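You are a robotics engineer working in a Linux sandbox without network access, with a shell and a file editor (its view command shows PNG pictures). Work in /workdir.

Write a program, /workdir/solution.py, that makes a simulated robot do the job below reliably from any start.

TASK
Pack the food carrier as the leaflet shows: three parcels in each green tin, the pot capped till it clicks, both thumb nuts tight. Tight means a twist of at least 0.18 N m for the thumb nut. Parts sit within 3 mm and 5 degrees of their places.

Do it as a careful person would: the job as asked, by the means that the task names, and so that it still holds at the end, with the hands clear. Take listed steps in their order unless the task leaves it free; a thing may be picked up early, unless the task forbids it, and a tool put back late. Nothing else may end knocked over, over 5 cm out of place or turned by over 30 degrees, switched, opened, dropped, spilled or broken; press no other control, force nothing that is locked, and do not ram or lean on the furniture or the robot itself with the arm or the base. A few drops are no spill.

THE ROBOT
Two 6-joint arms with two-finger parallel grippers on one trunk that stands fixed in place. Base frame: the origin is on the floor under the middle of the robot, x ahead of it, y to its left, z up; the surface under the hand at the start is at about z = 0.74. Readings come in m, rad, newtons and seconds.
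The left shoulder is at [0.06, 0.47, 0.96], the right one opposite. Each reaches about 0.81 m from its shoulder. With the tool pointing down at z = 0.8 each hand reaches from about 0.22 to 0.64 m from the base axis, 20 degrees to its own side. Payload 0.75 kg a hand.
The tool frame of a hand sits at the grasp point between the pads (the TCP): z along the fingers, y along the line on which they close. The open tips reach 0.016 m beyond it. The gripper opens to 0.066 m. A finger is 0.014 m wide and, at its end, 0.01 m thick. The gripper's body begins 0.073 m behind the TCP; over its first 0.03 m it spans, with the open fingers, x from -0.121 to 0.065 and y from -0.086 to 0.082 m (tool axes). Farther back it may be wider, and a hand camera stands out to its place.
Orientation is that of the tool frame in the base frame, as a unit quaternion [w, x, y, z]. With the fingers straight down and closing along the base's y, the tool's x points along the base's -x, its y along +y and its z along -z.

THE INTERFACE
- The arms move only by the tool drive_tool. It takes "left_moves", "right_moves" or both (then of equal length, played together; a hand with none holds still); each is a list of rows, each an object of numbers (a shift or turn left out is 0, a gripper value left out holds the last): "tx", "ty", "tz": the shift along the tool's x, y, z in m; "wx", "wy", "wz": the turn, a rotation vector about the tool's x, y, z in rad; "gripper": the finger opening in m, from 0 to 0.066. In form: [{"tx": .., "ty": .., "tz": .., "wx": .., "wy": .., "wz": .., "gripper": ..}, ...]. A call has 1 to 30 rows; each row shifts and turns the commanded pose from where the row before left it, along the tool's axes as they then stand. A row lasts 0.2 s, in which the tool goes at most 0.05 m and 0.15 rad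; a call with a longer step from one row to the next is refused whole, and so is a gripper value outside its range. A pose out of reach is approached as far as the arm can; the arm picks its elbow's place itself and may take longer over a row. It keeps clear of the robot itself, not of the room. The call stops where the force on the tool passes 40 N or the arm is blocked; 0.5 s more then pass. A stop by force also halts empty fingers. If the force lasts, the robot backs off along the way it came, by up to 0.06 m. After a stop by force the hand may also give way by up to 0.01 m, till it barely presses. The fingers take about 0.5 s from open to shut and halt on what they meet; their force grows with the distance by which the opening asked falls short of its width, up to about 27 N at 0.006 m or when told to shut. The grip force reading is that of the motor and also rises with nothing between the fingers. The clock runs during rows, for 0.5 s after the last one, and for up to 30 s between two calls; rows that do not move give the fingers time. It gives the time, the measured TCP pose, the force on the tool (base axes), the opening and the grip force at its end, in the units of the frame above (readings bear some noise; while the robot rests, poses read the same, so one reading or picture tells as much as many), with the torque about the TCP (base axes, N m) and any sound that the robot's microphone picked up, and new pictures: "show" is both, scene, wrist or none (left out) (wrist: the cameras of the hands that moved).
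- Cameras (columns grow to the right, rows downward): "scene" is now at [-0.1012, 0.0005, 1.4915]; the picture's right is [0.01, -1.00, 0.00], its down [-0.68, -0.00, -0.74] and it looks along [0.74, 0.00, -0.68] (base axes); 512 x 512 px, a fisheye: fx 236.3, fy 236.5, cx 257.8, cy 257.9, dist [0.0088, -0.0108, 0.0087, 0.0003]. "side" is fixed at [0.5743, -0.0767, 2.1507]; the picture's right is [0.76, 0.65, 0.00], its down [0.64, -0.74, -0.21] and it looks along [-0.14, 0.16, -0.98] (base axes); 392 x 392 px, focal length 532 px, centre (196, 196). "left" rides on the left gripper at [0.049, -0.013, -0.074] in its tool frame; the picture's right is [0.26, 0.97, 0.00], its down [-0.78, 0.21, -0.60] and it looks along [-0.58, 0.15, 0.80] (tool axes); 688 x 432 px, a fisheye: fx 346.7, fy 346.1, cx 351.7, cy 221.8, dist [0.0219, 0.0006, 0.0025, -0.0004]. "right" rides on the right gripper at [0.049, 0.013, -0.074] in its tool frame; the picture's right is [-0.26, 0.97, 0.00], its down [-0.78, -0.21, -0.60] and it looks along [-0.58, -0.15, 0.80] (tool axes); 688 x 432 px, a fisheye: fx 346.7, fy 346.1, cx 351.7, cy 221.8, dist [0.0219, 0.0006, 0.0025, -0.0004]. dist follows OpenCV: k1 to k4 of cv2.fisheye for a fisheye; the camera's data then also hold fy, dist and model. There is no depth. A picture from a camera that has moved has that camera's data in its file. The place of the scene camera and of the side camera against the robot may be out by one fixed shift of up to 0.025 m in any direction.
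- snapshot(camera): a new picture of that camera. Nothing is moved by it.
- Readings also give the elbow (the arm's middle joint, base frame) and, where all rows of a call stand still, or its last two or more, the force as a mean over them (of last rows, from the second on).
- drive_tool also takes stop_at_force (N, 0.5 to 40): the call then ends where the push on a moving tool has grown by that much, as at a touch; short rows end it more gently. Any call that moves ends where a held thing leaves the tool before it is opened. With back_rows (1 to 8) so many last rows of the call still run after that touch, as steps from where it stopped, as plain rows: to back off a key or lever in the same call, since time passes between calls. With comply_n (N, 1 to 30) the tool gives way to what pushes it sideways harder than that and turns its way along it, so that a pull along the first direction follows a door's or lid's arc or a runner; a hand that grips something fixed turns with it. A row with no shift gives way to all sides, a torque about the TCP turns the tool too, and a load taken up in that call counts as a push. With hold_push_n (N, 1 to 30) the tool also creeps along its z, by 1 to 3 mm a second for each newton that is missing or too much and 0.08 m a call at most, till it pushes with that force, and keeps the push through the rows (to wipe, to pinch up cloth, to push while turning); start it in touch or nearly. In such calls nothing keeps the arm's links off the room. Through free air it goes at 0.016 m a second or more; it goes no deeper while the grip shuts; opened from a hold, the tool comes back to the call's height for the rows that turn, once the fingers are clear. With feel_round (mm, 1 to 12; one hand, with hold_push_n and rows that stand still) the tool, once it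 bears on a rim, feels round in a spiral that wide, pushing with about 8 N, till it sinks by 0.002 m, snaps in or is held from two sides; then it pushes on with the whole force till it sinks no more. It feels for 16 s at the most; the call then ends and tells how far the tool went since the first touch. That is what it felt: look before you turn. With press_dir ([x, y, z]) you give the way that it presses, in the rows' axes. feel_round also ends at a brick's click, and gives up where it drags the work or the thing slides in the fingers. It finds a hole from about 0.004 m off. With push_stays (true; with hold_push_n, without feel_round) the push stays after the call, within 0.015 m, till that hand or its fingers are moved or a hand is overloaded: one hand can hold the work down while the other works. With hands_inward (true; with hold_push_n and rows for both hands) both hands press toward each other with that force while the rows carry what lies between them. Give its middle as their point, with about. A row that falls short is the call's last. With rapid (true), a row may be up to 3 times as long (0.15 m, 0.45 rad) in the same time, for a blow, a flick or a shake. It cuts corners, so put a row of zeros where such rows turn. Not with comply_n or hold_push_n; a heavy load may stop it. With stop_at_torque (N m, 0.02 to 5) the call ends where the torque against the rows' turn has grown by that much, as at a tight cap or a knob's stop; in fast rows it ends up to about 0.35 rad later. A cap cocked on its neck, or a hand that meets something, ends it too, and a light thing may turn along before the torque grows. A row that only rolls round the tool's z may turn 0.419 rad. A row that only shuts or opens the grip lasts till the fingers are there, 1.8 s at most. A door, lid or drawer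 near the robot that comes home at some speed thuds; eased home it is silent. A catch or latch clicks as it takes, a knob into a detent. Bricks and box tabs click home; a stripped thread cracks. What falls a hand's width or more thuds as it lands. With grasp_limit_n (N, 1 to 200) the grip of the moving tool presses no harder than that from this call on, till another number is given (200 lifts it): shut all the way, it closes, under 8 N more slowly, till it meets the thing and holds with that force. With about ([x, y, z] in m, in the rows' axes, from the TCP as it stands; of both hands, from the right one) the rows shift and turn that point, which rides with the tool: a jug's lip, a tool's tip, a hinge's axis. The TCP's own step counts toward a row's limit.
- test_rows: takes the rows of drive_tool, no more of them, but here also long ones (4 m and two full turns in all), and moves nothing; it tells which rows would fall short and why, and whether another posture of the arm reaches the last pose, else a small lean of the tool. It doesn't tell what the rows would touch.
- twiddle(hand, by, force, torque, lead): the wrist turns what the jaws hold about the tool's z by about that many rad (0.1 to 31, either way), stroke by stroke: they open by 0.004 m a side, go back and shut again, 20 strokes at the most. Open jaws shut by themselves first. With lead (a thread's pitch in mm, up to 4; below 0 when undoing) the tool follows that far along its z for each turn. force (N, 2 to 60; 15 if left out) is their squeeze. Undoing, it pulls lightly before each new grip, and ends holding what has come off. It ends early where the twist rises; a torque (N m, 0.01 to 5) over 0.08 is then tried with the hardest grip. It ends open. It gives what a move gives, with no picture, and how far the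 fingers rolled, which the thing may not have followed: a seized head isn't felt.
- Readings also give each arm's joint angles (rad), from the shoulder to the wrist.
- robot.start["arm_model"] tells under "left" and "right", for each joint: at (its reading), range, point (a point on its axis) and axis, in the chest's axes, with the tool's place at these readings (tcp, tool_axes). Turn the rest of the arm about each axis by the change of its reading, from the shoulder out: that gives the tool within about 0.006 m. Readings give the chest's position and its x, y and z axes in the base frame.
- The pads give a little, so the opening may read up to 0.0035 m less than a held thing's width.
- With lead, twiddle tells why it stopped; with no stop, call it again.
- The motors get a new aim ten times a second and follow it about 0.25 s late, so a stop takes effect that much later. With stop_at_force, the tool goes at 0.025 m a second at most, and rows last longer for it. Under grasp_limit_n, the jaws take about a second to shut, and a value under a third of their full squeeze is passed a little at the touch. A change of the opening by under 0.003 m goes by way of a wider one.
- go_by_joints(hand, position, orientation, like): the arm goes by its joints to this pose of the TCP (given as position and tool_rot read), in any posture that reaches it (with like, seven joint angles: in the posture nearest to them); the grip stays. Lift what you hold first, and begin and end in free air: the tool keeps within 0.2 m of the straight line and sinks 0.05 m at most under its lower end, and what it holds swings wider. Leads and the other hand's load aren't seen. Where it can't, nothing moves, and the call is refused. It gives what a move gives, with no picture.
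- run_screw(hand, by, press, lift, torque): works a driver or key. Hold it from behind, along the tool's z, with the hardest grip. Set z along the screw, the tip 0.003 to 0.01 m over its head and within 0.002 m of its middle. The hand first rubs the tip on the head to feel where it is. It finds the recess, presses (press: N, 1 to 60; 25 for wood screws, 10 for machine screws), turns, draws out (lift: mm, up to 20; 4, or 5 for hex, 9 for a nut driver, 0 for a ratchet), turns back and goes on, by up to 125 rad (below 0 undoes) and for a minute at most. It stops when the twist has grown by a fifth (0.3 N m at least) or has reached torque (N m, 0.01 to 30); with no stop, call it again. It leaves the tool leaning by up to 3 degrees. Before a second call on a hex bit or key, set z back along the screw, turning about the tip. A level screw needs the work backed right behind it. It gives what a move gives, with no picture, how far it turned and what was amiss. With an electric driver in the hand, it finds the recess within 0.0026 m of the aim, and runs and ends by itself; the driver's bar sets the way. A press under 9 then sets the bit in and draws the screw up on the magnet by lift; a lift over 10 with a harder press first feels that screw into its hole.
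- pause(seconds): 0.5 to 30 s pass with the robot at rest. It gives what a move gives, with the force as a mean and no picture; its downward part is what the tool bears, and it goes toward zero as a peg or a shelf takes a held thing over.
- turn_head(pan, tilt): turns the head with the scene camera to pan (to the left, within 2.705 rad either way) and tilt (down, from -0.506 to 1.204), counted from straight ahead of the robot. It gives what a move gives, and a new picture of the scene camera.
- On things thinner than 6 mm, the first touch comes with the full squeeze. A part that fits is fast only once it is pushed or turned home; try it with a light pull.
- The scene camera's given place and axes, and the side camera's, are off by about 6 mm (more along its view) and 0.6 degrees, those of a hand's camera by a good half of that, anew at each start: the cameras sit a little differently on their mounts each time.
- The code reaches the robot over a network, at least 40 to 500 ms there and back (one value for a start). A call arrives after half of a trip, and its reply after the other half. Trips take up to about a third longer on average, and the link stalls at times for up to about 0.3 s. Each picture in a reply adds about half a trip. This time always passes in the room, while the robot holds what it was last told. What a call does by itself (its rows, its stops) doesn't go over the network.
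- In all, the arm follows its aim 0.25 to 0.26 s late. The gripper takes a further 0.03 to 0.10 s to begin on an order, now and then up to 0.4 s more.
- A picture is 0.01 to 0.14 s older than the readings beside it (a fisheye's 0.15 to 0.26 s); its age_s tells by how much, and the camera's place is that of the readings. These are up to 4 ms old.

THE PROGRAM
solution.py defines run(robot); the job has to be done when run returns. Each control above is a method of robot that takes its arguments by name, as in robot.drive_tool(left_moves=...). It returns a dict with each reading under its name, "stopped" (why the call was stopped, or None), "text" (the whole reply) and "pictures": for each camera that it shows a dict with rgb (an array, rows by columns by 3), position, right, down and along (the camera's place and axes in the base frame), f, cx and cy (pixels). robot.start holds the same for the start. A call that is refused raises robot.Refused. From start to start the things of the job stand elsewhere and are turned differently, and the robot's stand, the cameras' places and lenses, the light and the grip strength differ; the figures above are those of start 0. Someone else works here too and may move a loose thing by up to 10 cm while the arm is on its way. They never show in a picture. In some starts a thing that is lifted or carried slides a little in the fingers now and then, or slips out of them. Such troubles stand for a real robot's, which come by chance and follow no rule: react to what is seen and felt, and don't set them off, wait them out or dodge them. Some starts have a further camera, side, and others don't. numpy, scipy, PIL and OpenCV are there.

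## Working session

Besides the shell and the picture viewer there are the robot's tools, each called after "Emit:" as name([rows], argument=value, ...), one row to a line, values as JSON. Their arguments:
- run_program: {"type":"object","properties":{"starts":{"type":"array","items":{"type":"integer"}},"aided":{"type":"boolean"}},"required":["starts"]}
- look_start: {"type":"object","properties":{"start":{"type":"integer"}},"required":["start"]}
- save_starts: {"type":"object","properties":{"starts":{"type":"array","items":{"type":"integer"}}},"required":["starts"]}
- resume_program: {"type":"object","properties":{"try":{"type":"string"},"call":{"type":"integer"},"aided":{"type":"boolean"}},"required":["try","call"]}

Start 0 reads:
time_s: 0.0
left_position: [0.4445, 0.368, 1.0446]
left_tool_rot: [-0.007, 0.002, 1.0, 0.003]
left_force: [1.1, 0.0, 0.8]
left_wrist_torque: [0.02, 0.01, -0.02]
left_grip_width: 0.0658
left_finger_force: 0.1
left_joint angles: [0.26, 0.14, 0.0, 1.447, -0.002, 1.571, 0.255]
left_elbow: [0.1555, 0.4435, 1.2489]
right_position: [0.3495, -0.0469, 1.0226]
right_tool_rot: [-0.005, -0.002, 1.0, -0.007]
right_force: [0.3, 0.0, 0.4]
right_wrist_torque: [0.0, -0.02, 0.01]
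right_grip_width: 0.066
right_finger_force: 0.0
right_joint angles: [0.97, 0.609, 0.0, 0.792, 0.002, 1.758, 0.967]
right_elbow: [0.1875, -0.2861, 1.1717]
chest position: [0.0001, 0.0, 0.9599]
chest axes: [[1.0, -0.0002, 0.0], [0.0002, 1.0, 0.0], [0.0, 0.0, 1.0]]
head pan, tilt: [0.005, 0.745]
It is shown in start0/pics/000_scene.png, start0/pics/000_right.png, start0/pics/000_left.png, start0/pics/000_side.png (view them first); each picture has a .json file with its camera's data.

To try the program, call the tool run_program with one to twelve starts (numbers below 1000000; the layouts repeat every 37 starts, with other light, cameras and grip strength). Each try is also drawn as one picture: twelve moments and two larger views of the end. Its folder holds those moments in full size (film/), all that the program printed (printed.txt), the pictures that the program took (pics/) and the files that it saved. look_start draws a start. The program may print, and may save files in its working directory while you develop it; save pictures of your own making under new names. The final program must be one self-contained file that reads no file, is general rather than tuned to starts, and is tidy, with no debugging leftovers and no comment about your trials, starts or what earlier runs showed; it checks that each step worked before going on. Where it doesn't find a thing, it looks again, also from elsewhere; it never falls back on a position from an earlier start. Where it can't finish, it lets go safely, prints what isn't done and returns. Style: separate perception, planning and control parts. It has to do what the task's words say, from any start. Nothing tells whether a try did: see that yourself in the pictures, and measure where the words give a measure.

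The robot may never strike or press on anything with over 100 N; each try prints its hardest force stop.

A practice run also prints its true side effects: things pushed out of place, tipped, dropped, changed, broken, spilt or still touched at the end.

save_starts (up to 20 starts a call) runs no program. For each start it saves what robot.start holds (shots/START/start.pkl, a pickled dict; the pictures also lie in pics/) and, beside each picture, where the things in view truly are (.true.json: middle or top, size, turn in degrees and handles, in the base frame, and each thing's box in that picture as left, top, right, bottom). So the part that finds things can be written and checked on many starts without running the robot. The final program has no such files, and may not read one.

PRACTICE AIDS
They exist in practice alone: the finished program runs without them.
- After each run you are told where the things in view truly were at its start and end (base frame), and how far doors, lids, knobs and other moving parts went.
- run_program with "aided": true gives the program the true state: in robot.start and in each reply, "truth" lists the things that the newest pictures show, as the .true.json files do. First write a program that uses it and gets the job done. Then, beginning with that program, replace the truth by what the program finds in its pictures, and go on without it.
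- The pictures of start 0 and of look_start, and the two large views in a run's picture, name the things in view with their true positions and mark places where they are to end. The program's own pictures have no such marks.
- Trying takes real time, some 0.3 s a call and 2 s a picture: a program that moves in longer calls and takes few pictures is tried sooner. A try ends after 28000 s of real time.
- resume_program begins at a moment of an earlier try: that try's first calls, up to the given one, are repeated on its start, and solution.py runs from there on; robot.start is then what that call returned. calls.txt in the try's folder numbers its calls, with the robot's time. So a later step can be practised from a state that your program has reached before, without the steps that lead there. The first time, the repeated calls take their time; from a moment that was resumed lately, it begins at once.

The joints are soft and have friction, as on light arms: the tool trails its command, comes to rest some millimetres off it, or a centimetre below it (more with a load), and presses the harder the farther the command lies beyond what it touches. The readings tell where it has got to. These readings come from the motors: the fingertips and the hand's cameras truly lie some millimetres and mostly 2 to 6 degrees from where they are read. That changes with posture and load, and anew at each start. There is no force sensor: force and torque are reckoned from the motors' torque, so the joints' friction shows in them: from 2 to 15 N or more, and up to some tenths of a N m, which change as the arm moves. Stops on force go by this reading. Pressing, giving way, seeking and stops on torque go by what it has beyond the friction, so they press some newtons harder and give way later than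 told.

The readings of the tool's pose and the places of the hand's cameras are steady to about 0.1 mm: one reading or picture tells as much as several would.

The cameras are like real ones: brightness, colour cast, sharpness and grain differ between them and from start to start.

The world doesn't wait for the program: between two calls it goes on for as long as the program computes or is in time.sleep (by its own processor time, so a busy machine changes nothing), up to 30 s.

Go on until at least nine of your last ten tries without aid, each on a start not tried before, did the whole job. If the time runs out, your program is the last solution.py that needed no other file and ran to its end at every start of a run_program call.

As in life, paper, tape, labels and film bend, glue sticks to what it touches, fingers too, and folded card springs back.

```bash
cd /workdir; ls -laR . | head -50; nproc; free -g; python3 -c "import cv2, scipy, numpy; print(cv2.__version__, scipy.__version__, numpy.__version__)"; pip list 2>/dev/null
```

```text
.:
total 16
drwxr-xr-x  4 agent agent 4096 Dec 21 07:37 .
drwxr-xr-x 22 root  root  4096 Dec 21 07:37 ..
drwxr-xr-x  2 agent agent 4096 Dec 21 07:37 pics
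drwxr-xr-x  3 agent agent 4096 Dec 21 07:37 start0

./pics:
total 8
drwxr-xr-x 2 agent agent 4096 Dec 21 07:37 .
drwxr-xr-x 4 agent agent 4096 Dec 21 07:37 ..

./start0:
total 12
drwxr-xr-x 3 agent agent 4096 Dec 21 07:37 .
drwxr-xr-x 4 agent agent 4096 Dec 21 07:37 ..
drwxr-xr-x 2 agent agent 4096 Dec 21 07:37 pics

./start0/pics:
total 1348
drwxr-xr-x 2 agent agent   4096 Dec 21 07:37 .
drwxr-xr-x 3 agent agent   4096 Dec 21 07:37 ..
-rw-r--r-- 1 agent agent    273 Jan  1  1970 000_left.json
-rw-r--r-- 1 agent agent 393675 Jan  1  1970 000_left.png
-rw-r--r-- 1 agent agent    277 Jan  1  1970 000_right.json
-rw-r--r-- 1 agent agent 376773 Jan  1  1970 000_right.png
-rw-r--r-- 1 agent agent    271 Jan  1  1970 000_scene.json
-rw-r--r-- 1 agent agent 320815 Jan  1  1970 000_scene.png
-rw-r--r-- 1 agent agent    198 Jan  1  1970 000_side.json
-rw-r--r-- 1 agent agent 256140 Jan  1  1970 000_side.png
2
               total        used        free      shared  buff/cache   available
Mem:               3           0           3           0           0           3
Swap:              0           0           0
4.12.0 1.16.1 2.3.5
```

View /workdir/start0/pics/000_scene.png

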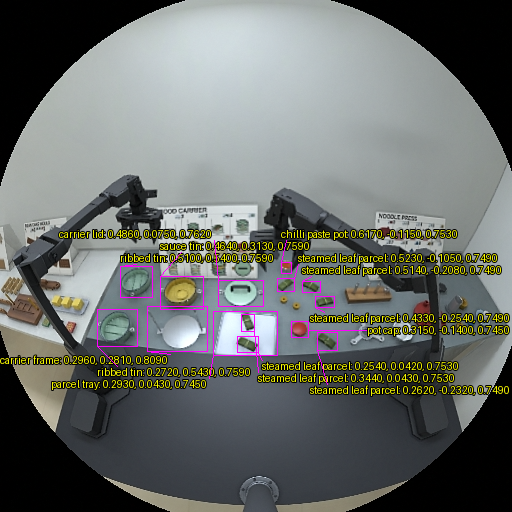

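View /workdir/start0/pics/000_right.png

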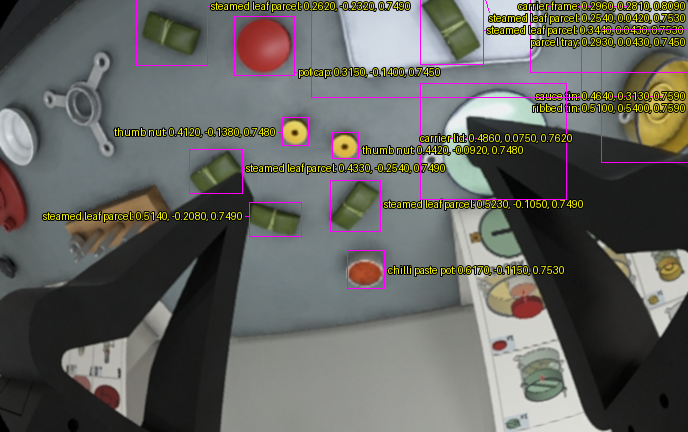

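View /workdir/start0/pics/000_left.png

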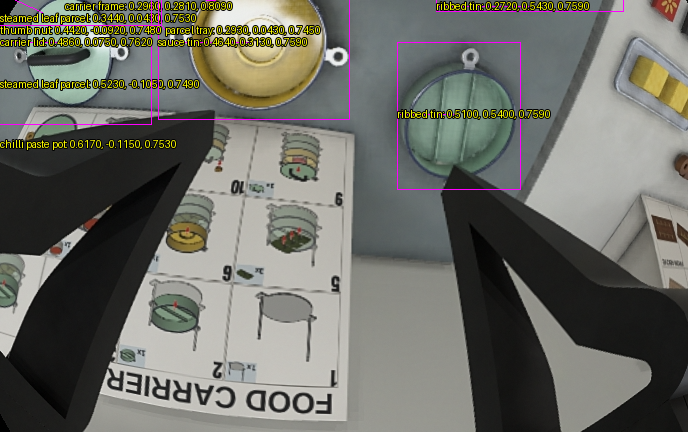

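View /workdir/start0/pics/000_side.png

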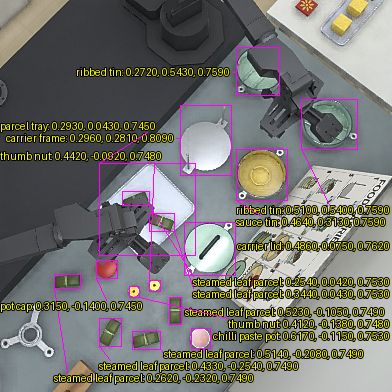

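Emit:
save_starts(starts=[0,1,2,3,4,5,6,7,8,9,10,11,12,13,14,15,16,17,18,19])

```text
shots/0: start.pkl, pics/000_scene.true.json, pics/000_right.true.json, pics/000_left.true.json, pics/000_side.true.json
shots/1: start.pkl, pics/000_scene.true.json, pics/000_right.true.json, pics/000_left.true.json, pics/000_side.true.json
shots/2: start.pkl, pics/000_scene.true.json, pics/000_right.true.json, pics/000_left.true.json, pics/000_side.true.json
shots/3: start.pkl, pics/000_scene.true.json, pics/000_right.true.json, pics/000_left.true.json, pics/000_side.true.json
shots/4: start.pkl, pics/000_scene.true.json, pics/000_right.true.json, pics/000_left.true.json, pics/000_side.true.json
shots/5: start.pkl, pics/000_scene.true.json, pics/000_right.true.json, pics/000_left.true.json, pics/000_side.true.json
shots/6: start.pkl, pics/000_scene.true.json, pics/000_right.true.json, pics/000_left.true.json, pics/000_side.true.json
shots/7: start.pkl, pics/000_scene.true.json, pics/000_right.true.json, pics/000_left.true.json, pics/000_side.true.json
shots/8: start.pkl, pics/000_scene.true.json, pics/000_right.true.json, pics/000_left.true.json, pics/000_side.true.json
shots/9: start.pkl, pics/000_scene.true.json, pics/000_right.true.json, pics/000_left.true.json, pics/000_side.true.json
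shots/10: start.pkl, pics/000_scene.true.json, pics/000_right.true.json, pics/000_left.true.json, pics/000_side.true.json
shots/11: start.pkl, pics/000_scene.true.json, pics/000_right.true.json, pics/000_left.true.json, pics/000_side.true.json
shots/12: start.pkl, pics/000_scene.true.json, pics/000_right.true.json, pics/000_left.true.json, pics/000_side.true.json
shots/13: start.pkl, pics/000_scene.true.json, pics/000_right.true.json, pics/000_left.true.json, pics/000_side.true.json
shots/14: start.pkl, pics/000_scene.true.json, pics/000_right.true.json, pics/000_left.true.json, pics/000_side.true.json
shots/15: start.pkl, pics/000_scene.true.json, pics/000_right.true.json, pics/000_left.true.json, pics/000_side.true.json
shots/16: start.pkl, pics/000_scene.true.json, pics/000_right.true.json, pics/000_left.true.json, pics/000_side.true.json
shots/17: start.pkl, pics/000_scene.true.json, pics/000_right.true.json, pics/000_left.true.json, pics/000_side.true.json
shots/18: start.pkl, pics/000_scene.true.json, pics/000_right.true.json, pics/000_left.true.json, pics/000_side.true.json
shots/19: start.pkl, pics/000_scene.true.json, pics/000_right.true.json, pics/000_left.true.json, pics/000_side.true.json
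```

```bash
cd /workdir; cat start0/pics/*.json; echo; ls -R shots | head -40; which gcc g++ cc; python3 --version; python3 -c "import torch" ; python3 -c "import matplotlib"; python3 -c "import sklearn"; python3 -c "import numba"; python3 -c "import mujoco"
```

```text
{"position": [0.3982, 0.3546, 1.1199], "right": [-0.2523, 0.9677, 0.0094], "down": [0.785, 0.1991, 0.5867], "along": [0.5658, 0.1554, -0.8098], "f": 346.7, "cx": 351.7, "cy": 221.8, "fy": 346.1, "dist": [0.0219, 0.0006, 0.0025, -0.0004], "model": "fisheye", "age_s": 0.186}{"position": [0.3026, -0.0329, 1.0973], "right": [0.2534, 0.9672, -0.0158], "down": [0.7826, -0.1955, 0.5909], "along": [0.5685, -0.1621, -0.8066], "f": 346.7, "cx": 351.7, "cy": 221.8, "fy": 346.1, "dist": [0.0219, 0.0006, 0.0025, -0.0004], "model": "fisheye", "age_s": 0.233}{"position": [-0.1012, 0.0005, 1.4915], "right": [0.005, -1.0, 0.0], "down": [-0.6778, -0.0034, -0.7352], "along": [0.7352, 0.0037, -0.6778], "f": 236.3, "cx": 257.8, "cy": 257.9, "fy": 236.5, "dist": [0.0088, -0.0108, 0.0087, 0.0003], "model": "fisheye", "age_s": 0.185}{"position": [0.5743, -0.0767, 2.1507], "right": [0.7592, 0.6509, 0.0], "down": [0.6358, -0.7416, -0.2142], "along": [-0.1394, 0.1626, -0.9768], "f": 532.1, "cx": 196.0, "cy": 196.0, "age_s": 0.026}
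shots:
0
1
10
11
12
13
14
15
16
17
18
19
2
3
4
5
6
7
8
9

shots/0:
pics
start.pkl

shots/0/pics:
000_left.json
000_left.png
000_left.true.json
000_right.json
000_right.png
000_right.true.json
000_scene.json
000_scene.png
000_scene.true.json
000_side.json
000_side.png
000_side.true.json

Python 3.13.15which: no gcc in (/usr/local/sbin:/usr/local/bin:/usr/sbin:/usr/bin:/sbin:/bin)
which: no g++ in (/usr/local/sbin:/usr/local/bin:/usr/sbin:/usr/bin:/sbin:/bin)
which: no cc in (/usr/local/sbin:/usr/local/bin:/usr/sbin:/usr/bin:/sbin:/bin)
Traceback (most recent call last):
  File "<string>", line 1, in <module>
    import torch
ModuleNotFoundError: No module named 'torch'
Traceback (most recent call last):
  File "<string>", line 1, in <module>
    import matplotlib
ModuleNotFoundError: No module named 'matplotlib'
Traceback (most recent call last):
  File "<string>", line 1, in <module>
    import sklearn
ModuleNotFoundError: No module named 'sklearn'
Traceback (most recent call last):
  File "<string>", line 1, in <module>
    import numba
ModuleNotFoundError: No module named 'numba'
```

Emit:
save_starts(starts=[20,21,22,23,24,25,26,27,28,29,30,31,32,33,34,35,36,37,38,39])

```text
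shots/20: start.pkl, pics/000_scene.true.json, pics/000_right.true.json, pics/000_left.true.json, pics/000_side.true.json
shots/21: start.pkl, pics/000_scene.true.json, pics/000_right.true.json, pics/000_left.true.json, pics/000_side.true.json
shots/22: start.pkl, pics/000_scene.true.json, pics/000_right.true.json, pics/000_left.true.json, pics/000_side.true.json
shots/23: start.pkl, pics/000_scene.true.json, pics/000_right.true.json, pics/000_left.true.json, pics/000_side.true.json
shots/24: start.pkl, pics/000_scene.true.json, pics/000_right.true.json, pics/000_left.true.json, pics/000_side.true.json
shots/25: start.pkl, pics/000_scene.true.json, pics/000_right.true.json, pics/000_left.true.json, pics/000_side.true.json
shots/26: start.pkl, pics/000_scene.true.json, pics/000_right.true.json, pics/000_left.true.json, pics/000_side.true.json
shots/27: start.pkl, pics/000_scene.true.json, pics/000_right.true.json, pics/000_left.true.json, pics/000_side.true.json
shots/28: start.pkl, pics/000_scene.true.json, pics/000_right.true.json, pics/000_left.true.json, pics/000_side.true.json
shots/29: start.pkl, pics/000_scene.true.json, pics/000_right.true.json, pics/000_left.true.json, pics/000_side.true.json
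shots/30: start.pkl, pics/000_scene.true.json, pics/000_right.true.json, pics/000_left.true.json, pics/000_side.true.json
shots/31: start.pkl, pics/000_scene.true.json, pics/000_right.true.json, pics/000_left.true.json, pics/000_side.true.json
shots/32: start.pkl, pics/000_scene.true.json, pics/000_right.true.json, pics/000_left.true.json, pics/000_side.true.json
shots/33: start.pkl, pics/000_scene.true.json, pics/000_right.true.json, pics/000_left.true.json, pics/000_side.true.json
shots/34: start.pkl, pics/000_scene.true.json, pics/000_right.true.json, pics/000_left.true.json, pics/000_side.true.json
shots/35: start.pkl, pics/000_scene.true.json, pics/000_right.true.json, pics/000_left.true.json, pics/000_side.true.json
shots/36: start.pkl, pics/000_scene.true.json, pics/000_right.true.json, pics/000_left.true.json, pics/000_side.true.json
shots/37: start.pkl, pics/000_scene.true.json, pics/000_right.true.json, pics/000_left.true.json, pics/000_side.true.json
shots/38: start.pkl, pics/000_scene.true.json, pics/000_right.true.json, pics/000_left.true.json, pics/000_side.true.json
shots/39: start.pkl, pics/000_scene.true.json, pics/000_right.true.json, pics/000_left.true.json, pics/000_side.true.json
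```

```bash
cd /workdir; mkdir -p v; cat > mont.py <<'E'
import sys, cv2, numpy as np, pickle
ims=[]
for s in sys.argv[2:]:
    st=pickle.load(open(f'shots/{s}/start.pkl','rb'))
    im=st['pictures']['scene']['rgb'][170:400,20:500,::-1]
    im=cv2.resize(im,None,fx=1.6,fy=1.6,interpolation=cv2.INTER_CUBIC)
    cv2.putText(im,s,(5,25),0,0.8,(0,0,255),2)
    ims.append(im)
rows=[np.hstack(ims[i:i+2]) for i in range(0,len(ims),2)]
cv2.imwrite(sys.argv[1],np.vstack(rows))
E
python3 mont.py v/m0.png 0 1 2 3 4 5 6 7
```

```text
(no output)
```

View /workdir/v/m0.png

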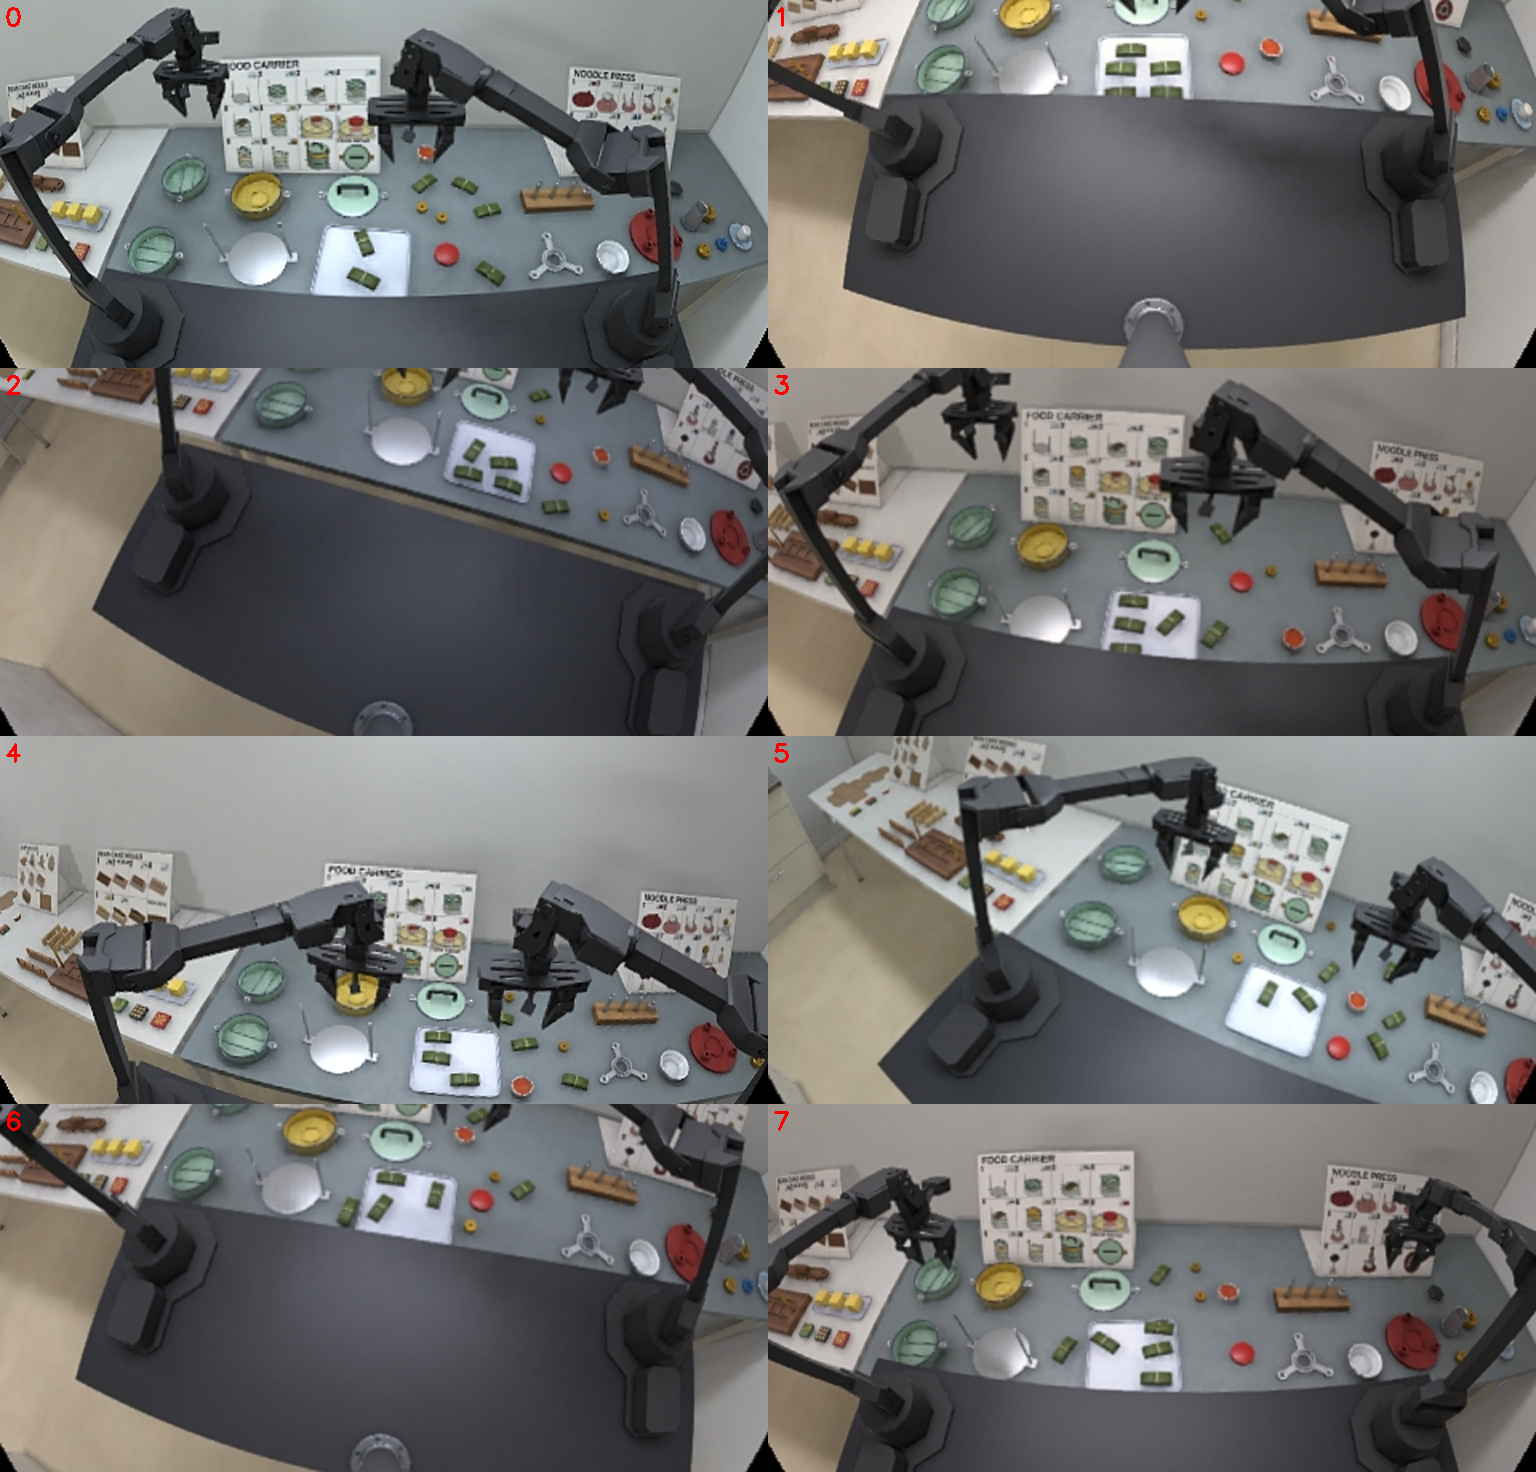

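```bash
cd /workdir; cat > stats.py <<'E'
import json, glob, pickle, numpy as np
for s in range(40):
    th={}
    for c in ['scene','side','left','right']:
        try: d=json.load(open(f'shots/{s}/pics/000_{c}.true.json'))
        except FileNotFoundError: continue
        for t in d['things']:
            th[(t['name'],tuple(t['centre']))]=t
    st=pickle.load(open(f'shots/{s}/start.pkl','rb'))
    print(s, 'cams',list(st['pictures']), st['head pan, tilt'], st['left_position'], st['right_position'])
    by={}
    for (n,c),t in th.items(): by.setdefault(n,[]).append(t)
    print('   '+' | '.join(n.split()[-1]+':'+' '.join(f"({t['centre'][0]:.2f},{t['centre'][1]:.2f},{t['yaw']:.0f})" for t in v) for n,v in sorted(by.items())), 'z', by['carrier frame'][0]['foot_top_z'])
E
python3 stats.py
```

```text
0 cams ['scene', 'right', 'left', 'side'] [0.005, 0.745] [0.4445, 0.368, 1.0446] [0.3495, -0.0469, 1.0226]
   frame:(0.30,0.28,-85) | lid:(0.49,0.07,-90) | pot:(0.62,-0.12,-65) | tray:(0.29,0.04,-95) | cap:(0.32,-0.14,-17) | tin:(0.27,0.54,-92) (0.51,0.54,-168) | tin:(0.46,0.31,-90) | parcel:(0.25,0.04,-117) (0.34,0.04,21) (0.51,-0.21,55) (0.43,-0.25,-77) (0.26,-0.23,-134) (0.52,-0.10,131) | nut:(0.41,-0.14,94) (0.44,-0.09,-108) z [0.74, 0.878]
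1 cams ['scene', 'right', 'left', 'side'] [0.049, 1.201] [0.363, 0.3969, 1.076] [0.2864, 0.0245, 0.9511]
   frame:(0.27,0.30,-98) | lid:(0.48,0.06,-90) | pot:(0.35,-0.23,172) | tray:(0.29,0.04,-87) | cap:(0.32,-0.15,-98) | tin:(0.27,0.51,-99) (0.48,0.57,-14) | tin:(0.44,0.33,-89) | parcel:(0.23,0.09,-84) (0.29,0.09,-91) (0.34,0.07,-88) (0.23,-0.01,-90) (0.29,-0.00,-83) (0.57,-0.09,-132) | nut:(0.44,-0.08,-121) (0.52,-0.17,-75) z [0.74, 0.878]
2 cams ['scene', 'right', 'left', 'side'] [0.318, 1.093] [0.3371, 0.1033, 1.0069] [0.3745, -0.1822, 1.019]
   frame:(0.38,0.15,-94) | lid:(0.59,-0.03,-90) | pot:(0.50,-0.35,112) | tray:(0.40,-0.07,-90) | cap:(0.42,-0.24,-64) | tin:(0.40,0.46,-93) (0.61,0.48,110) | tin:(0.56,0.18,86) | parcel:(0.34,-0.02,-87) (0.32,-0.24,-67) (0.41,-0.03,-17) (0.34,-0.12,-93) (0.40,-0.10,-74) (0.67,-0.17,-49) | nut:(0.57,-0.18,-85) (0.34,-0.36,-35) z [0.74, 0.878]
3 cams ['scene', 'right', 'left', 'side'] [0.117, 0.778] [0.4309, 0.3806, 1.0655] [0.2843, -0.0458, 1.0727]
   frame:(0.26,0.28,-85) | lid:(0.47,0.06,-94) | pot:(0.27,-0.26,-135) | tray:(0.28,0.04,-90) | cap:(0.42,-0.16,-152) | tin:(0.28,0.50,-96) (0.49,0.56,-25) | tin:(0.46,0.33,92) | parcel:(0.22,0.09,-87) (0.28,0.09,-94) (0.34,0.09,-88) (0.57,-0.11,34) (0.29,0.00,-36) (0.28,-0.09,-33) | nut:(0.45,-0.23,7) (0.64,-0.06,112) z [0.74, 0.878]
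4 cams ['scene', 'right', 'left', 'side'] [0.164, 0.531] [0.3267, 0.1348, 1.0229] [0.2631, -0.1187, 1.077]
   frame:(0.40,0.20,-98) | lid:(0.59,-0.03,-90) | pot:(0.33,-0.22,-95) | tray:(0.40,-0.07,-90) | cap:(0.66,-0.28,171) | tin:(0.36,0.43,-94) (0.55,0.47,-6) | tin:(0.56,0.20,-90) | parcel:(0.35,-0.09,94) (0.40,-0.02,-94) (0.46,-0.02,-88) (0.54,-0.18,-102) (0.46,-0.24,-79) (0.35,-0.35,71) | nut:(0.61,-0.21,-89) (0.45,-0.34,70) z [0.74, 0.878]
5 cams ['scene', 'right', 'left', 'side'] [0.497, 0.747] [0.3938, 0.2451, 1.0107] [0.3284, -0.1287, 1.0099]
   frame:(0.33,0.25,-80) | lid:(0.54,0.03,-90) | pot:(0.44,-0.20,17) | tray:(0.35,-0.02,-90) | cap:(0.31,-0.18,169) | tin:(0.35,0.47,-81) (0.59,0.52,-73) | tin:(0.51,0.24,-85) | parcel:(0.50,-0.11,-26) (0.35,-0.28,42) (0.38,0.01,174) (0.40,-0.07,58) (0.43,-0.31,-47) (0.57,-0.28,-13) | nut:(0.65,-0.09,-89) (0.43,0.11,6) z [0.74, 0.878]
6 cams ['scene', 'right', 'left', 'side'] [0.169, 1.119] [0.3552, 0.3479, 1.0776] [0.3476, -0.0543, 0.9814]
   frame:(0.30,0.29,-96) | lid:(0.48,0.08,-90) | pot:(0.52,-0.08,-125) | tray:(0.30,0.03,-90) | cap:(0.34,-0.13,-90) | tin:(0.30,0.56,-88) (0.58,0.57,-10) | tin:(0.46,0.29,-90) | parcel:(0.28,0.09,-22) (0.26,0.15,172) (0.36,0.08,-88) (0.39,-0.23,-45) (0.34,-0.03,-7) (0.61,-0.12,138) | nut:(0.41,-0.16,-55) (0.27,-0.11,-169) z [0.74, 0.878]
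7 cams ['scene', 'right', 'left', 'side'] [0.033, 0.766] [0.3321, 0.4309, 0.9922] [0.4093, -0.5588, 0.9424]
   frame:(0.28,0.34,-101) | lid:(0.49,0.12,-90) | pot:(0.47,-0.18,-87) | cap:(0.31,-0.20,-85) | spindle:(0.45,-0.47,-90) | tin:(0.26,0.56,-83) (0.48,0.60,168) | tin:(0.47,0.40,-89) | parcel:(0.31,-0.01,-75) (0.30,0.20,155) (0.33,0.11,57) (0.24,-0.01,-88) (0.37,-0.01,84) (0.54,-0.01,150) | nut:(0.47,-0.11,-156) (0.56,-0.10,171) z [0.74, 0.878]
8 cams ['scene', 'right', 'left', 'side'] [0.435, 1.201] [0.2634, 0.1194, 1.0793] [0.3751, -0.1819, 0.9885]
   frame:(0.40,0.21,-92) | lid:(0.58,0.04,-86) | pot:(0.48,-0.18,-55) | tray:(0.40,-0.01,-90) | cap:(0.69,-0.26,155) | tin:(0.39,0.43,-87) (0.58,0.51,-117) | tin:(0.57,0.24,-89) | parcel:(0.34,0.04,-87) (0.45,-0.06,100) (0.45,0.03,107) (0.39,-0.18,-103) (0.57,-0.14,83) (0.38,-0.28,99) | nut:(0.33,-0.17,76) (0.47,-0.30,-49) z [0.74, 0.878]
9 cams ['scene', 'right', 'left', 'side'] [-0.274, 0.688] [0.2781, 0.0767, 1.0808] [0.3203, -0.1484, 1.01]
   frame:(0.33,0.11,-85) | lid:(0.54,-0.07,-90) | pot:(0.29,-0.32,48) | tray:(0.35,-0.15,-89) | cap:(0.67,-0.26,84) | tin:(0.32,0.35,-84) (0.59,0.41,-139) | tin:(0.49,0.20,-90) | parcel:(0.29,-0.11,-86) (0.35,-0.11,-93) (0.41,-0.10,-87) (0.45,-0.32,90) (0.32,-0.22,-28) (0.41,-0.20,-91) | nut:(0.53,-0.20,63) (0.38,-0.39,157) z [0.74, 0.878]
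10 cams ['scene', 'right', 'left', 'side'] [0.405, 0.691] [0.3903, 0.3814, 0.9983] [0.3492, -0.0467, 1.0145]
   frame:(0.38,0.32,-88) | lid:(0.59,0.12,-90) | pot:(0.34,-0.11,10) | tray:(0.39,0.06,-97) | cap:(0.50,-0.15,22) | tin:(0.41,0.57,-90) (0.61,0.61,-112) | tin:(0.56,0.35,-88) | parcel:(0.33,0.11,-94) (0.39,0.11,-101) (0.45,0.10,-95) (0.36,0.02,43) (0.54,-0.03,-12) (0.64,-0.04,-85) | nut:(0.66,-0.16,-70) (0.47,-0.22,156) z [0.74, 0.878]
11 cams ['scene', 'right', 'left', 'side'] [0.3, 1.011] [0.3381, 0.1021, 1.0402] [0.3929, -0.2246, 1.0121]
   frame:(0.37,0.16,-105) | lid:(0.59,-0.03,-90) | pot:(0.35,-0.24,5) | tray:(0.41,-0.09,-87) | cap:(0.47,-0.27,130) | tin:(0.38,0.42,-72) (0.67,0.45,19) | tin:(0.57,0.20,-93) | parcel:(0.38,-0.03,158) (0.60,-0.23,-12) (0.46,-0.04,-85) (0.35,-0.14,-90) (0.41,-0.12,98) (0.47,-0.13,-89) | nut:(0.55,-0.18,178) (0.35,-0.30,141) z [0.74, 0.878]
12 cams ['scene', 'right', 'left', 'side'] [0.358, 1.201] [0.356, 0.217, 1.0016] [0.3379, -0.1, 0.9803]
   frame:(0.36,0.19,94) | lid:(0.58,0.04,-90) | pot:(0.43,-0.26,-84) | tray:(0.40,-0.02,-90) | cap:(0.45,-0.18,144) | tin:(0.39,0.41,-90) (0.64,0.54,37) | tin:(0.56,0.25,-94) | parcel:(0.34,0.03,-87) (0.40,0.01,-103) (0.46,0.03,-88) (0.32,-0.17,-152) (0.33,-0.25,-121) (0.46,-0.07,-92) | nut:(0.53,-0.12,-52) (0.54,-0.19,111) z [0.74, 0.878]
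13 cams ['scene', 'right', 'left', 'side'] [0.565, 0.925] [0.358, 0.2157, 1.0629] [0.2875, -0.0265, 1.0616]
   frame:(0.32,0.26,-83) | lid:(0.54,0.07,-90) | pot:(0.31,-0.26,36) | tray:(0.35,0.03,-91) | cap:(0.51,-0.17,-9) | tin:(0.33,0.55,-93) (0.56,0.56,164) | tin:(0.50,0.30,-93) | parcel:(0.35,0.08,46) (0.33,-0.15,-110) (0.64,-0.19,-62) (0.28,-0.01,-94) (0.34,-0.01,-87) (0.40,-0.01,-93) | nut:(0.54,-0.06,129) (0.44,-0.10,-70) z [0.74, 0.878]
14 cams ['scene', 'right', 'left', 'side'] [0.176, 1.101] [0.4014, 0.3971, 1.0307] [0.3479, -0.0554, 0.9865]
   frame:(0.30,0.31,-83) | lid:(0.49,0.07,-90) | pot:(0.26,-0.27,-75) | tray:(0.31,0.03,-91) | cap:(0.42,-0.18,-119) | tin:(0.28,0.56,-97) (0.46,0.55,-102) | tin:(0.46,0.29,-90) | parcel:(0.25,0.08,-88) (0.36,-0.02,162) (0.37,0.08,-89) (0.28,-0.02,136) (0.51,-0.07,-150) (0.53,-0.19,-165) | nut:(0.32,-0.11,129) (0.42,-0.10,10) z [0.74, 0.878]
15 cams ['scene', 'right', 'left', 'side'] [0.232, 0.707] [0.3501, 0.3284, 0.9879] [0.2853, -0.0434, 1.0802]
   frame:(0.37,0.27,-78) | lid:(0.57,0.12,-89) | pot:(0.34,-0.14,-113) | tray:(0.38,0.02,-86) | cap:(0.45,-0.18,-95) | tin:(0.39,0.49,-96) (0.60,0.56,-164) | tin:(0.55,0.34,-93) | parcel:(0.66,-0.07,-77) (0.38,0.07,-90) (0.44,0.07,-84) (0.41,-0.04,-115) (0.70,-0.17,-47) (0.53,-0.20,-132) | nut:(0.58,-0.03,114) (0.40,-0.24,177) z [0.74, 0.878]
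16 cams ['scene', 'right', 'left', 'side'] [0.328, 1.131] [0.4089, 0.2372, 1.0244] [0.3316, -0.1197, 1.0424]
   frame:(0.29,0.21,-98) | lid:(0.49,-0.03,-90) | pot:(0.29,-0.22,-174) | tray:(0.30,-0.06,-96) | cap:(0.37,-0.24,-94) | tin:(0.28,0.42,-91) (0.52,0.46,-41) | tin:(0.47,0.20,-88) | parcel:(0.25,-0.01,-93) (0.31,-0.01,-100) (0.45,-0.26,-92) (0.27,-0.09,144) (0.59,-0.26,4) (0.36,-0.11,-98) | nut:(0.51,-0.20,-14) (0.30,-0.34,-145) z [0.74, 0.878]
17 cams ['scene', 'right', 'left', 'side'] [-0.127, 1.166] [0.3315, 0.1211, 1.0091] [0.3223, -0.1432, 1.0158]
   frame:(0.30,0.16,-84) | lid:(0.49,-0.03,-90) | pot:(0.22,-0.24,-62) | tray:(0.30,-0.07,-91) | cap:(0.33,-0.24,32) | tin:(0.28,0.42,-108) (0.50,0.45,-82) | tin:(0.46,0.20,-90) | parcel:(0.24,-0.03,-88) (0.30,-0.03,-95) (0.36,-0.03,-89) (0.59,-0.23,25) (0.32,-0.13,-141) (0.32,-0.31,-175) | nut:(0.48,-0.25,-83) (0.39,-0.31,-172) z [0.74, 0.878]
18 cams ['scene', 'right', 'left', 'side'] [0.159, 0.731] [0.4028, 0.4025, 1.0136] [0.2857, 0.0372, 0.9512]
   frame:(0.31,0.34,-89) | lid:(0.48,0.17,-91) | pot:(0.27,-0.06,152) | tray:(0.30,0.13,-90) | cap:(0.36,-0.13,163) | tin:(0.30,0.66,-114) (0.48,0.65,88) | tin:(0.47,0.40,-91) | parcel:(0.24,0.18,-87) (0.30,0.18,-94) (0.36,0.18,-88) (0.40,-0.02,167) (0.30,0.08,-86) (0.36,0.08,-92) | nut:(0.54,0.02,-14) (0.45,-0.08,156) z [0.74, 0.878]
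19 cams ['scene', 'right', 'left', 'side'] [0.646, 0.942] [0.3096, 0.2815, 1.0806] [0.3458, -0.0662, 0.9781]
   frame:(0.26,0.23,-90) | lid:(0.48,0.03,-95) | pot:(0.23,-0.26,-151) | tray:(0.29,-0.01,-95) | cap:(0.29,-0.17,-15) | tin:(0.28,0.51,-90) (0.51,0.51,49) | tin:(0.44,0.24,-85) | parcel:(0.23,0.04,-92) (0.29,0.04,-99) (0.57,-0.18,152) (0.22,-0.05,-98) (0.34,-0.07,95) (0.46,-0.19,75) | nut:(0.49,-0.27,-143) (0.37,-0.18,114) z [0.74, 0.878]
20 cams ['scene', 'right', 'left', 'side'] [0.052, 0.74] [0.4581, 0.3531, 1.0058] [0.3506, -0.0329, 0.9735]
   frame:(0.30,0.25,-90) | lid:(0.48,0.03,-90) | pot:(0.32,-0.19,133) | tray:(0.30,0.03,-89) | cap:(0.42,-0.25,97) | tin:(0.27,0.47,-76) (0.51,0.52,74) | tin:(0.46,0.24,-90) | parcel:(0.24,0.07,-86) (0.33,0.07,-72) (0.61,-0.20,-155) (0.24,-0.02,-92) (0.30,-0.02,-85) (0.52,-0.11,-38) | nut:(0.37,-0.13,-85) (0.21,-0.30,13) z [0.74, 0.878]
21 cams ['scene', 'right', 'left', 'side'] [0.295, 1.201] [0.3928, 0.2357, 1.0077] [0.2868, -0.0342, 1.0574]
   frame:(0.28,0.19,-88) | lid:(0.49,0.03,-90) | pot:(0.32,-0.30,149) | tray:(0.30,-0.02,-87) | cap:(0.26,-0.18,-16) | tin:(0.32,0.50,107) (0.56,0.52,85) | tin:(0.46,0.24,-93) | parcel:(0.24,0.02,-84) (0.29,0.02,-91) (0.35,0.03,-85) (0.24,-0.07,-90) (0.47,-0.18,-86) (0.36,-0.07,-89) | nut:(0.56,-0.24,-49) (0.54,-0.14,-4) z [0.74, 0.878]
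22 cams ['scene', 'right', 'left', 'side'] [-0.251, 0.876] [0.2734, 0.0941, 1.0643] [0.3268, -0.1332, 1.0168]
   frame:(0.33,0.17,-90) | lid:(0.53,-0.06,-92) | pot:(0.29,-0.31,-85) | tray:(0.33,-0.13,-96) | cap:(0.53,-0.21,-128) | tin:(0.31,0.38,-87) (0.54,0.42,23) | tin:(0.51,0.18,-85) | parcel:(0.28,-0.08,-93) (0.28,-0.41,-104) (0.34,0.04,-170) (0.37,-0.08,114) (0.36,-0.20,-173) (0.45,-0.29,-80) | nut:(0.51,-0.39,-100) (0.62,-0.29,-59) z [0.74, 0.878]
23 cams ['scene', 'right', 'left', 'side'] [-0.03, 1.152] [0.3587, 0.2135, 1.0458] [0.341, -0.0876, 1.0112]
   frame:(0.38,0.28,-74) | lid:(0.58,0.07,-87) | pot:(0.36,-0.13,-90) | tray:(0.39,0.04,-95) | cap:(0.43,-0.12,8) | tin:(0.39,0.53,-101) (0.65,0.58,7) | tin:(0.56,0.28,-93) | parcel:(0.33,0.10,-92) (0.39,0.09,-99) (0.53,-0.25,93) (0.39,-0.23,82) (0.35,-0.00,-119) (0.70,-0.16,91) | nut:(0.58,-0.07,-146) (0.65,-0.11,152) z [0.74, 0.878]
24 cams ['scene', 'right', 'left', 'side'] [0.344, 1.173] [0.3353, 0.1105, 1.0061] [0.3089, -0.1707, 1.053]
   frame:(0.29,0.21,-101) | lid:(0.48,0.02,-91) | pot:(0.51,-0.31,-87) | tray:(0.30,-0.02,-90) | cap:(0.34,-0.20,33) | tin:(0.28,0.48,-88) (0.50,0.51,-30) | tin:(0.46,0.26,-92) | parcel:(0.26,0.04,-138) (0.24,-0.26,-27) (0.35,-0.07,-94) (0.33,-0.31,-66) (0.27,-0.06,-154) (0.62,-0.18,88) | nut:(0.60,-0.08,-157) (0.43,-0.15,-31) z [0.74, 0.878]
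25 cams ['scene', 'right', 'left', 'side'] [0.042, 0.857] [0.3335, 0.1144, 1.0186] [0.3838, -0.2565, 0.9972]
   frame:(0.34,0.17,-82) | lid:(0.54,-0.07,-90) | pot:(0.28,-0.27,152) | tray:(0.34,-0.10,-97) | cap:(0.54,-0.36,-3) | tin:(0.35,0.38,-99) (0.56,0.40,-105) | tin:(0.51,0.16,-88) | parcel:(0.29,-0.05,-94) (0.34,-0.06,-101) (0.36,-0.29,-97) (0.31,-0.39,-109) (0.51,-0.26,119) (0.40,-0.15,-90) | nut:(0.63,-0.23,146) (0.45,-0.38,-177) z [0.74, 0.878]
26 cams ['scene', 'right', 'left', 'side'] [0.333, 1.096] [0.4045, 0.2595, 1.0008] [0.2866, -0.034, 1.0781]
   frame:(0.30,0.25,-81) | lid:(0.49,0.03,-90) | pot:(0.39,-0.21,-97) | leaflet:(0.65,0.17,-90) | cap:(0.41,-0.30,118) | tin:(0.27,0.47,-81) (0.52,0.51,-83) | tin:(0.46,0.24,-90) | parcel:(0.23,0.01,-81) (0.29,0.01,-88) (0.45,-0.12,-172) (0.24,-0.09,-87) (0.35,0.01,121) (0.33,-0.09,-25) | nut:(0.31,0.11,88) (0.47,-0.20,53) z [0.74, 0.878]
27 cams ['scene', 'right', 'left', 'side'] [0.159, 0.588] [0.3557, 0.2191, 1.0301] [0.2785, -0.0746, 1.0514]
   frame:(0.39,0.21,-82) | lid:(0.57,-0.02,-89) | pot:(0.32,-0.23,-71) | tray:(0.38,-0.05,-86) | cap:(0.41,-0.21,-119) | tin:(0.38,0.46,-92) (0.60,0.47,132) | tin:(0.56,0.21,-87) | parcel:(0.32,-0.01,-83) (0.38,-0.01,-90) (0.44,-0.00,-84) (0.36,-0.11,177) (0.45,-0.11,102) (0.53,-0.32,-85) | nut:(0.49,-0.25,86) (0.64,-0.25,-18) z [0.74, 0.878]
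28 cams ['scene', 'right', 'left', 'side'] [-0.241, 1.037] [0.3812, 0.1695, 0.9911] [0.314, -0.1602, 1.0627]
   frame:(0.34,0.14,-104) | lid:(0.54,-0.07,-90) | pot:(0.49,-0.22,0) | tray:(0.35,-0.12,-90) | cap:(0.54,-0.33,-141) | tin:(0.32,0.39,-90) (0.51,0.37,97) | tin:(0.52,0.14,-91) | parcel:(0.35,0.00,1) (0.35,-0.07,-94) (0.60,-0.21,-161) (0.40,-0.10,-88) (0.66,-0.30,-180) (0.30,-0.27,-3) | nut:(0.31,-0.32,75) (0.30,-0.40,-114) z [0.74, 0.878]
29 cams ['scene', 'right', 'left', 'side'] [0.562, 0.974] [0.3096, 0.3351, 1.0237] [0.2869, 0.0202, 0.951]
   frame:(0.33,0.36,-99) | lid:(0.53,0.11,-95) | pot:(0.47,-0.12,107) | tray:(0.33,0.10,-84) | cap:(0.37,-0.20,-169) | tin:(0.30,0.59,-90) (0.51,0.59,-162) | tin:(0.51,0.34,-85) | parcel:(0.27,0.14,-81) (0.37,0.15,73) (0.42,-0.04,-177) (0.28,0.04,-87) (0.34,0.05,-80) (0.29,-0.08,59) | nut:(0.64,-0.12,-37) (0.28,-0.18,120) z [0.74, 0.878]
30 cams ['scene', 'right', 'left', 'side'] [0.197, 1.025] [0.4017, 0.3069, 0.9932] [0.3495, -0.0475, 1.0163]
   frame:(0.30,0.27,-99) | lid:(0.47,0.07,-90) | pot:(0.23,-0.18,-98) | tray:(0.28,0.03,-85) | cap:(0.41,-0.23,-66) | tin:(0.30,0.52,93) (0.51,0.55,40) | tin:(0.46,0.29,-90) | parcel:(0.31,0.10,56) (0.30,-0.14,99) (0.44,-0.07,156) (0.23,-0.02,-88) (0.33,-0.03,-146) (0.56,-0.10,-127) | nut:(0.38,-0.15,79) (0.49,-0.23,107) z [0.74, 0.878]
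31 cams ['scene', 'right', 'left', 'side'] [0.524, 1.201] [0.3156, 0.1593, 1.0457] [0.3421, -0.0848, 1.0058]
   frame:(0.29,0.24,-84) | lid:(0.49,0.03,-90) | pot:(0.28,-0.31,-11) | tray:(0.30,-0.02,-90) | cap:(0.43,-0.21,-25) | tin:(0.27,0.48,-98) (0.54,0.52,-131) | tin:(0.46,0.24,-90) | parcel:(0.47,-0.10,-2) (0.27,-0.22,-132) (0.36,0.03,-88) (0.24,-0.07,-93) (0.44,-0.33,-24) (0.36,-0.07,-92) | nut:(0.57,-0.23,157) (0.50,-0.17,-79) z [0.74, 0.878]
32 cams ['scene', 'right', 'left', 'side'] [0.169, 0.63] [0.2836, 0.053, 1.0557] [0.3531, -0.2238, 1.0753]
   frame:(0.36,0.14,-90) | lid:(0.59,-0.03,-90) | pot:(0.34,-0.24,121) | tray:(0.40,-0.07,-90) | cap:(0.63,-0.20,63) | tin:(0.35,0.38,-91) (0.61,0.45,-84) | tin:(0.54,0.21,-81) | parcel:(0.34,-0.02,-87) (0.37,-0.35,-32) (0.46,-0.02,-88) (0.55,-0.30,124) (0.43,-0.24,64) (0.39,-0.11,-16) | nut:(0.45,-0.38,104) (0.70,-0.22,-54) z [0.74, 0.878]
33 cams ['scene', 'right', 'left', 'side'] [-0.112, 1.117] [0.4313, 0.2633, 1.0149] [0.2825, -0.0544, 1.0587]
   frame:(0.35,0.27,-90) | lid:(0.53,0.02,-87) | pot:(0.37,-0.28,-58) | tray:(0.34,-0.02,-90) | cap:(0.57,-0.26,-143) | tin:(0.33,0.50,-87) (0.49,0.47,-84) | tin:(0.51,0.25,-90) | parcel:(0.41,-0.17,-30) (0.38,0.02,-17) (0.61,-0.15,107) (0.28,-0.07,-93) (0.33,0.11,168) (0.39,-0.07,-54) | nut:(0.48,-0.21,-123) (0.33,-0.20,-102) z [0.74, 0.878]
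34 cams ['scene', 'right', 'left', 'side'] [-0.031, 0.948] [0.3289, 0.128, 1.0327] [0.3188, -0.152, 1.064]
   frame:(0.33,0.15,-82) | lid:(0.54,-0.07,-90) | pot:(0.29,-0.27,-87) | tray:(0.34,-0.09,-98) | cap:(0.59,-0.27,-120) | tin:(0.36,0.41,-93) (0.58,0.43,-163) | tin:(0.51,0.16,-88) | parcel:(0.32,-0.13,-120) (0.35,-0.04,-102) (0.37,-0.25,-90) (0.35,-0.38,-24) (0.44,-0.36,121) (0.44,-0.25,42) | nut:(0.64,-0.34,-102) (0.65,-0.18,171) z [0.74, 0.878]
35 cams ['scene', 'right', 'left', 'side'] [0.447, 1.201] [0.4526, 0.3805, 1.026] [0.3523, -0.0122, 0.9823]
   frame:(0.27,0.26,-99) | lid:(0.48,0.03,-90) | pot:(0.42,-0.28,91) | tray:(0.29,0.02,-97) | cap:(0.27,-0.23,-139) | tin:(0.29,0.49,-104) (0.54,0.52,-101) | tin:(0.47,0.29,-87) | parcel:(0.28,-0.04,-89) (0.27,0.08,91) (0.35,0.06,-95) (0.22,-0.02,-100) (0.58,-0.25,-22) (0.42,-0.17,-134) | nut:(0.58,-0.12,83) (0.32,-0.15,-31) z [0.74, 0.878]
36 cams ['scene', 'right', 'left', 'side'] [0.171, 0.866] [0.4503, 0.2904, 0.9847] [0.3366, -0.1043, 0.9812]
   frame:(0.33,0.27,-92) | lid:(0.53,0.03,-90) | pot:(0.28,-0.23,-82) | tray:(0.35,-0.04,-90) | cap:(0.41,-0.20,-92) | tin:(0.33,0.49,-99) (0.55,0.51,111) | tin:(0.51,0.28,-92) | parcel:(0.29,0.01,-87) (0.49,-0.25,82) (0.37,0.01,-72) (0.29,-0.08,-93) (0.59,-0.13,74) (0.48,-0.12,88) | nut:(0.33,-0.32,22) (0.34,-0.26,143) z [0.74, 0.878]
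37 cams ['scene', 'right', 'left', 'side'] [0.426, 1.038] [0.3154, 0.2746, 1.0736] [0.3428, -0.0803, 0.9725]
   frame:(0.30,0.28,-85) | lid:(0.49,0.07,-90) | pot:(0.62,-0.12,-65) | tray:(0.29,0.04,-95) | cap:(0.32,-0.14,-17) | tin:(0.27,0.54,-92) (0.51,0.54,-168) | tin:(0.46,0.31,-90) | parcel:(0.25,0.04,-117) (0.34,0.04,21) (0.51,-0.21,55) (0.43,-0.25,-77) (0.26,-0.23,-134) (0.52,-0.10,131) | nut:(0.41,-0.14,94) (0.44,-0.09,-108) z [0.74, 0.878]
38 cams ['scene', 'right', 'left', 'side'] [0.508, 1.201] [0.3903, 0.4197, 1.0197] [0.2861, 0.0302, 0.9506]
   frame:(0.27,0.30,-98) | lid:(0.48,0.06,-90) | pot:(0.35,-0.23,172) | tray:(0.29,0.04,-87) | cap:(0.32,-0.15,-98) | tin:(0.27,0.51,-99) (0.48,0.57,-14) | tin:(0.44,0.33,-89) | parcel:(0.23,0.09,-84) (0.29,0.09,-91) (0.34,0.07,-88) (0.23,-0.01,-90) (0.29,-0.00,-83) (0.57,-0.09,-132) | nut:(0.44,-0.08,-121) (0.52,-0.17,-75) z [0.74, 0.878]
39 cams ['scene', 'right', 'left', 'side'] [0.222, 1.061] [0.3218, 0.1452, 1.0466] [0.2622, -0.1197, 1.0685]
   frame:(0.38,0.15,-94) | lid:(0.59,-0.03,-90) | pot:(0.50,-0.35,112) | tray:(0.40,-0.07,-90) | cap:(0.42,-0.24,-64) | tin:(0.40,0.46,-92) (0.61,0.48,110) | tin:(0.56,0.18,86) | parcel:(0.34,-0.02,-87) (0.32,-0.24,-67) (0.41,-0.03,-17) (0.34,-0.12,-93) (0.40,-0.10,-74) (0.67,-0.17,-49) | nut:(0.57,-0.18,-85) (0.34,-0.36,-35) z [0.74, 0.878]
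```

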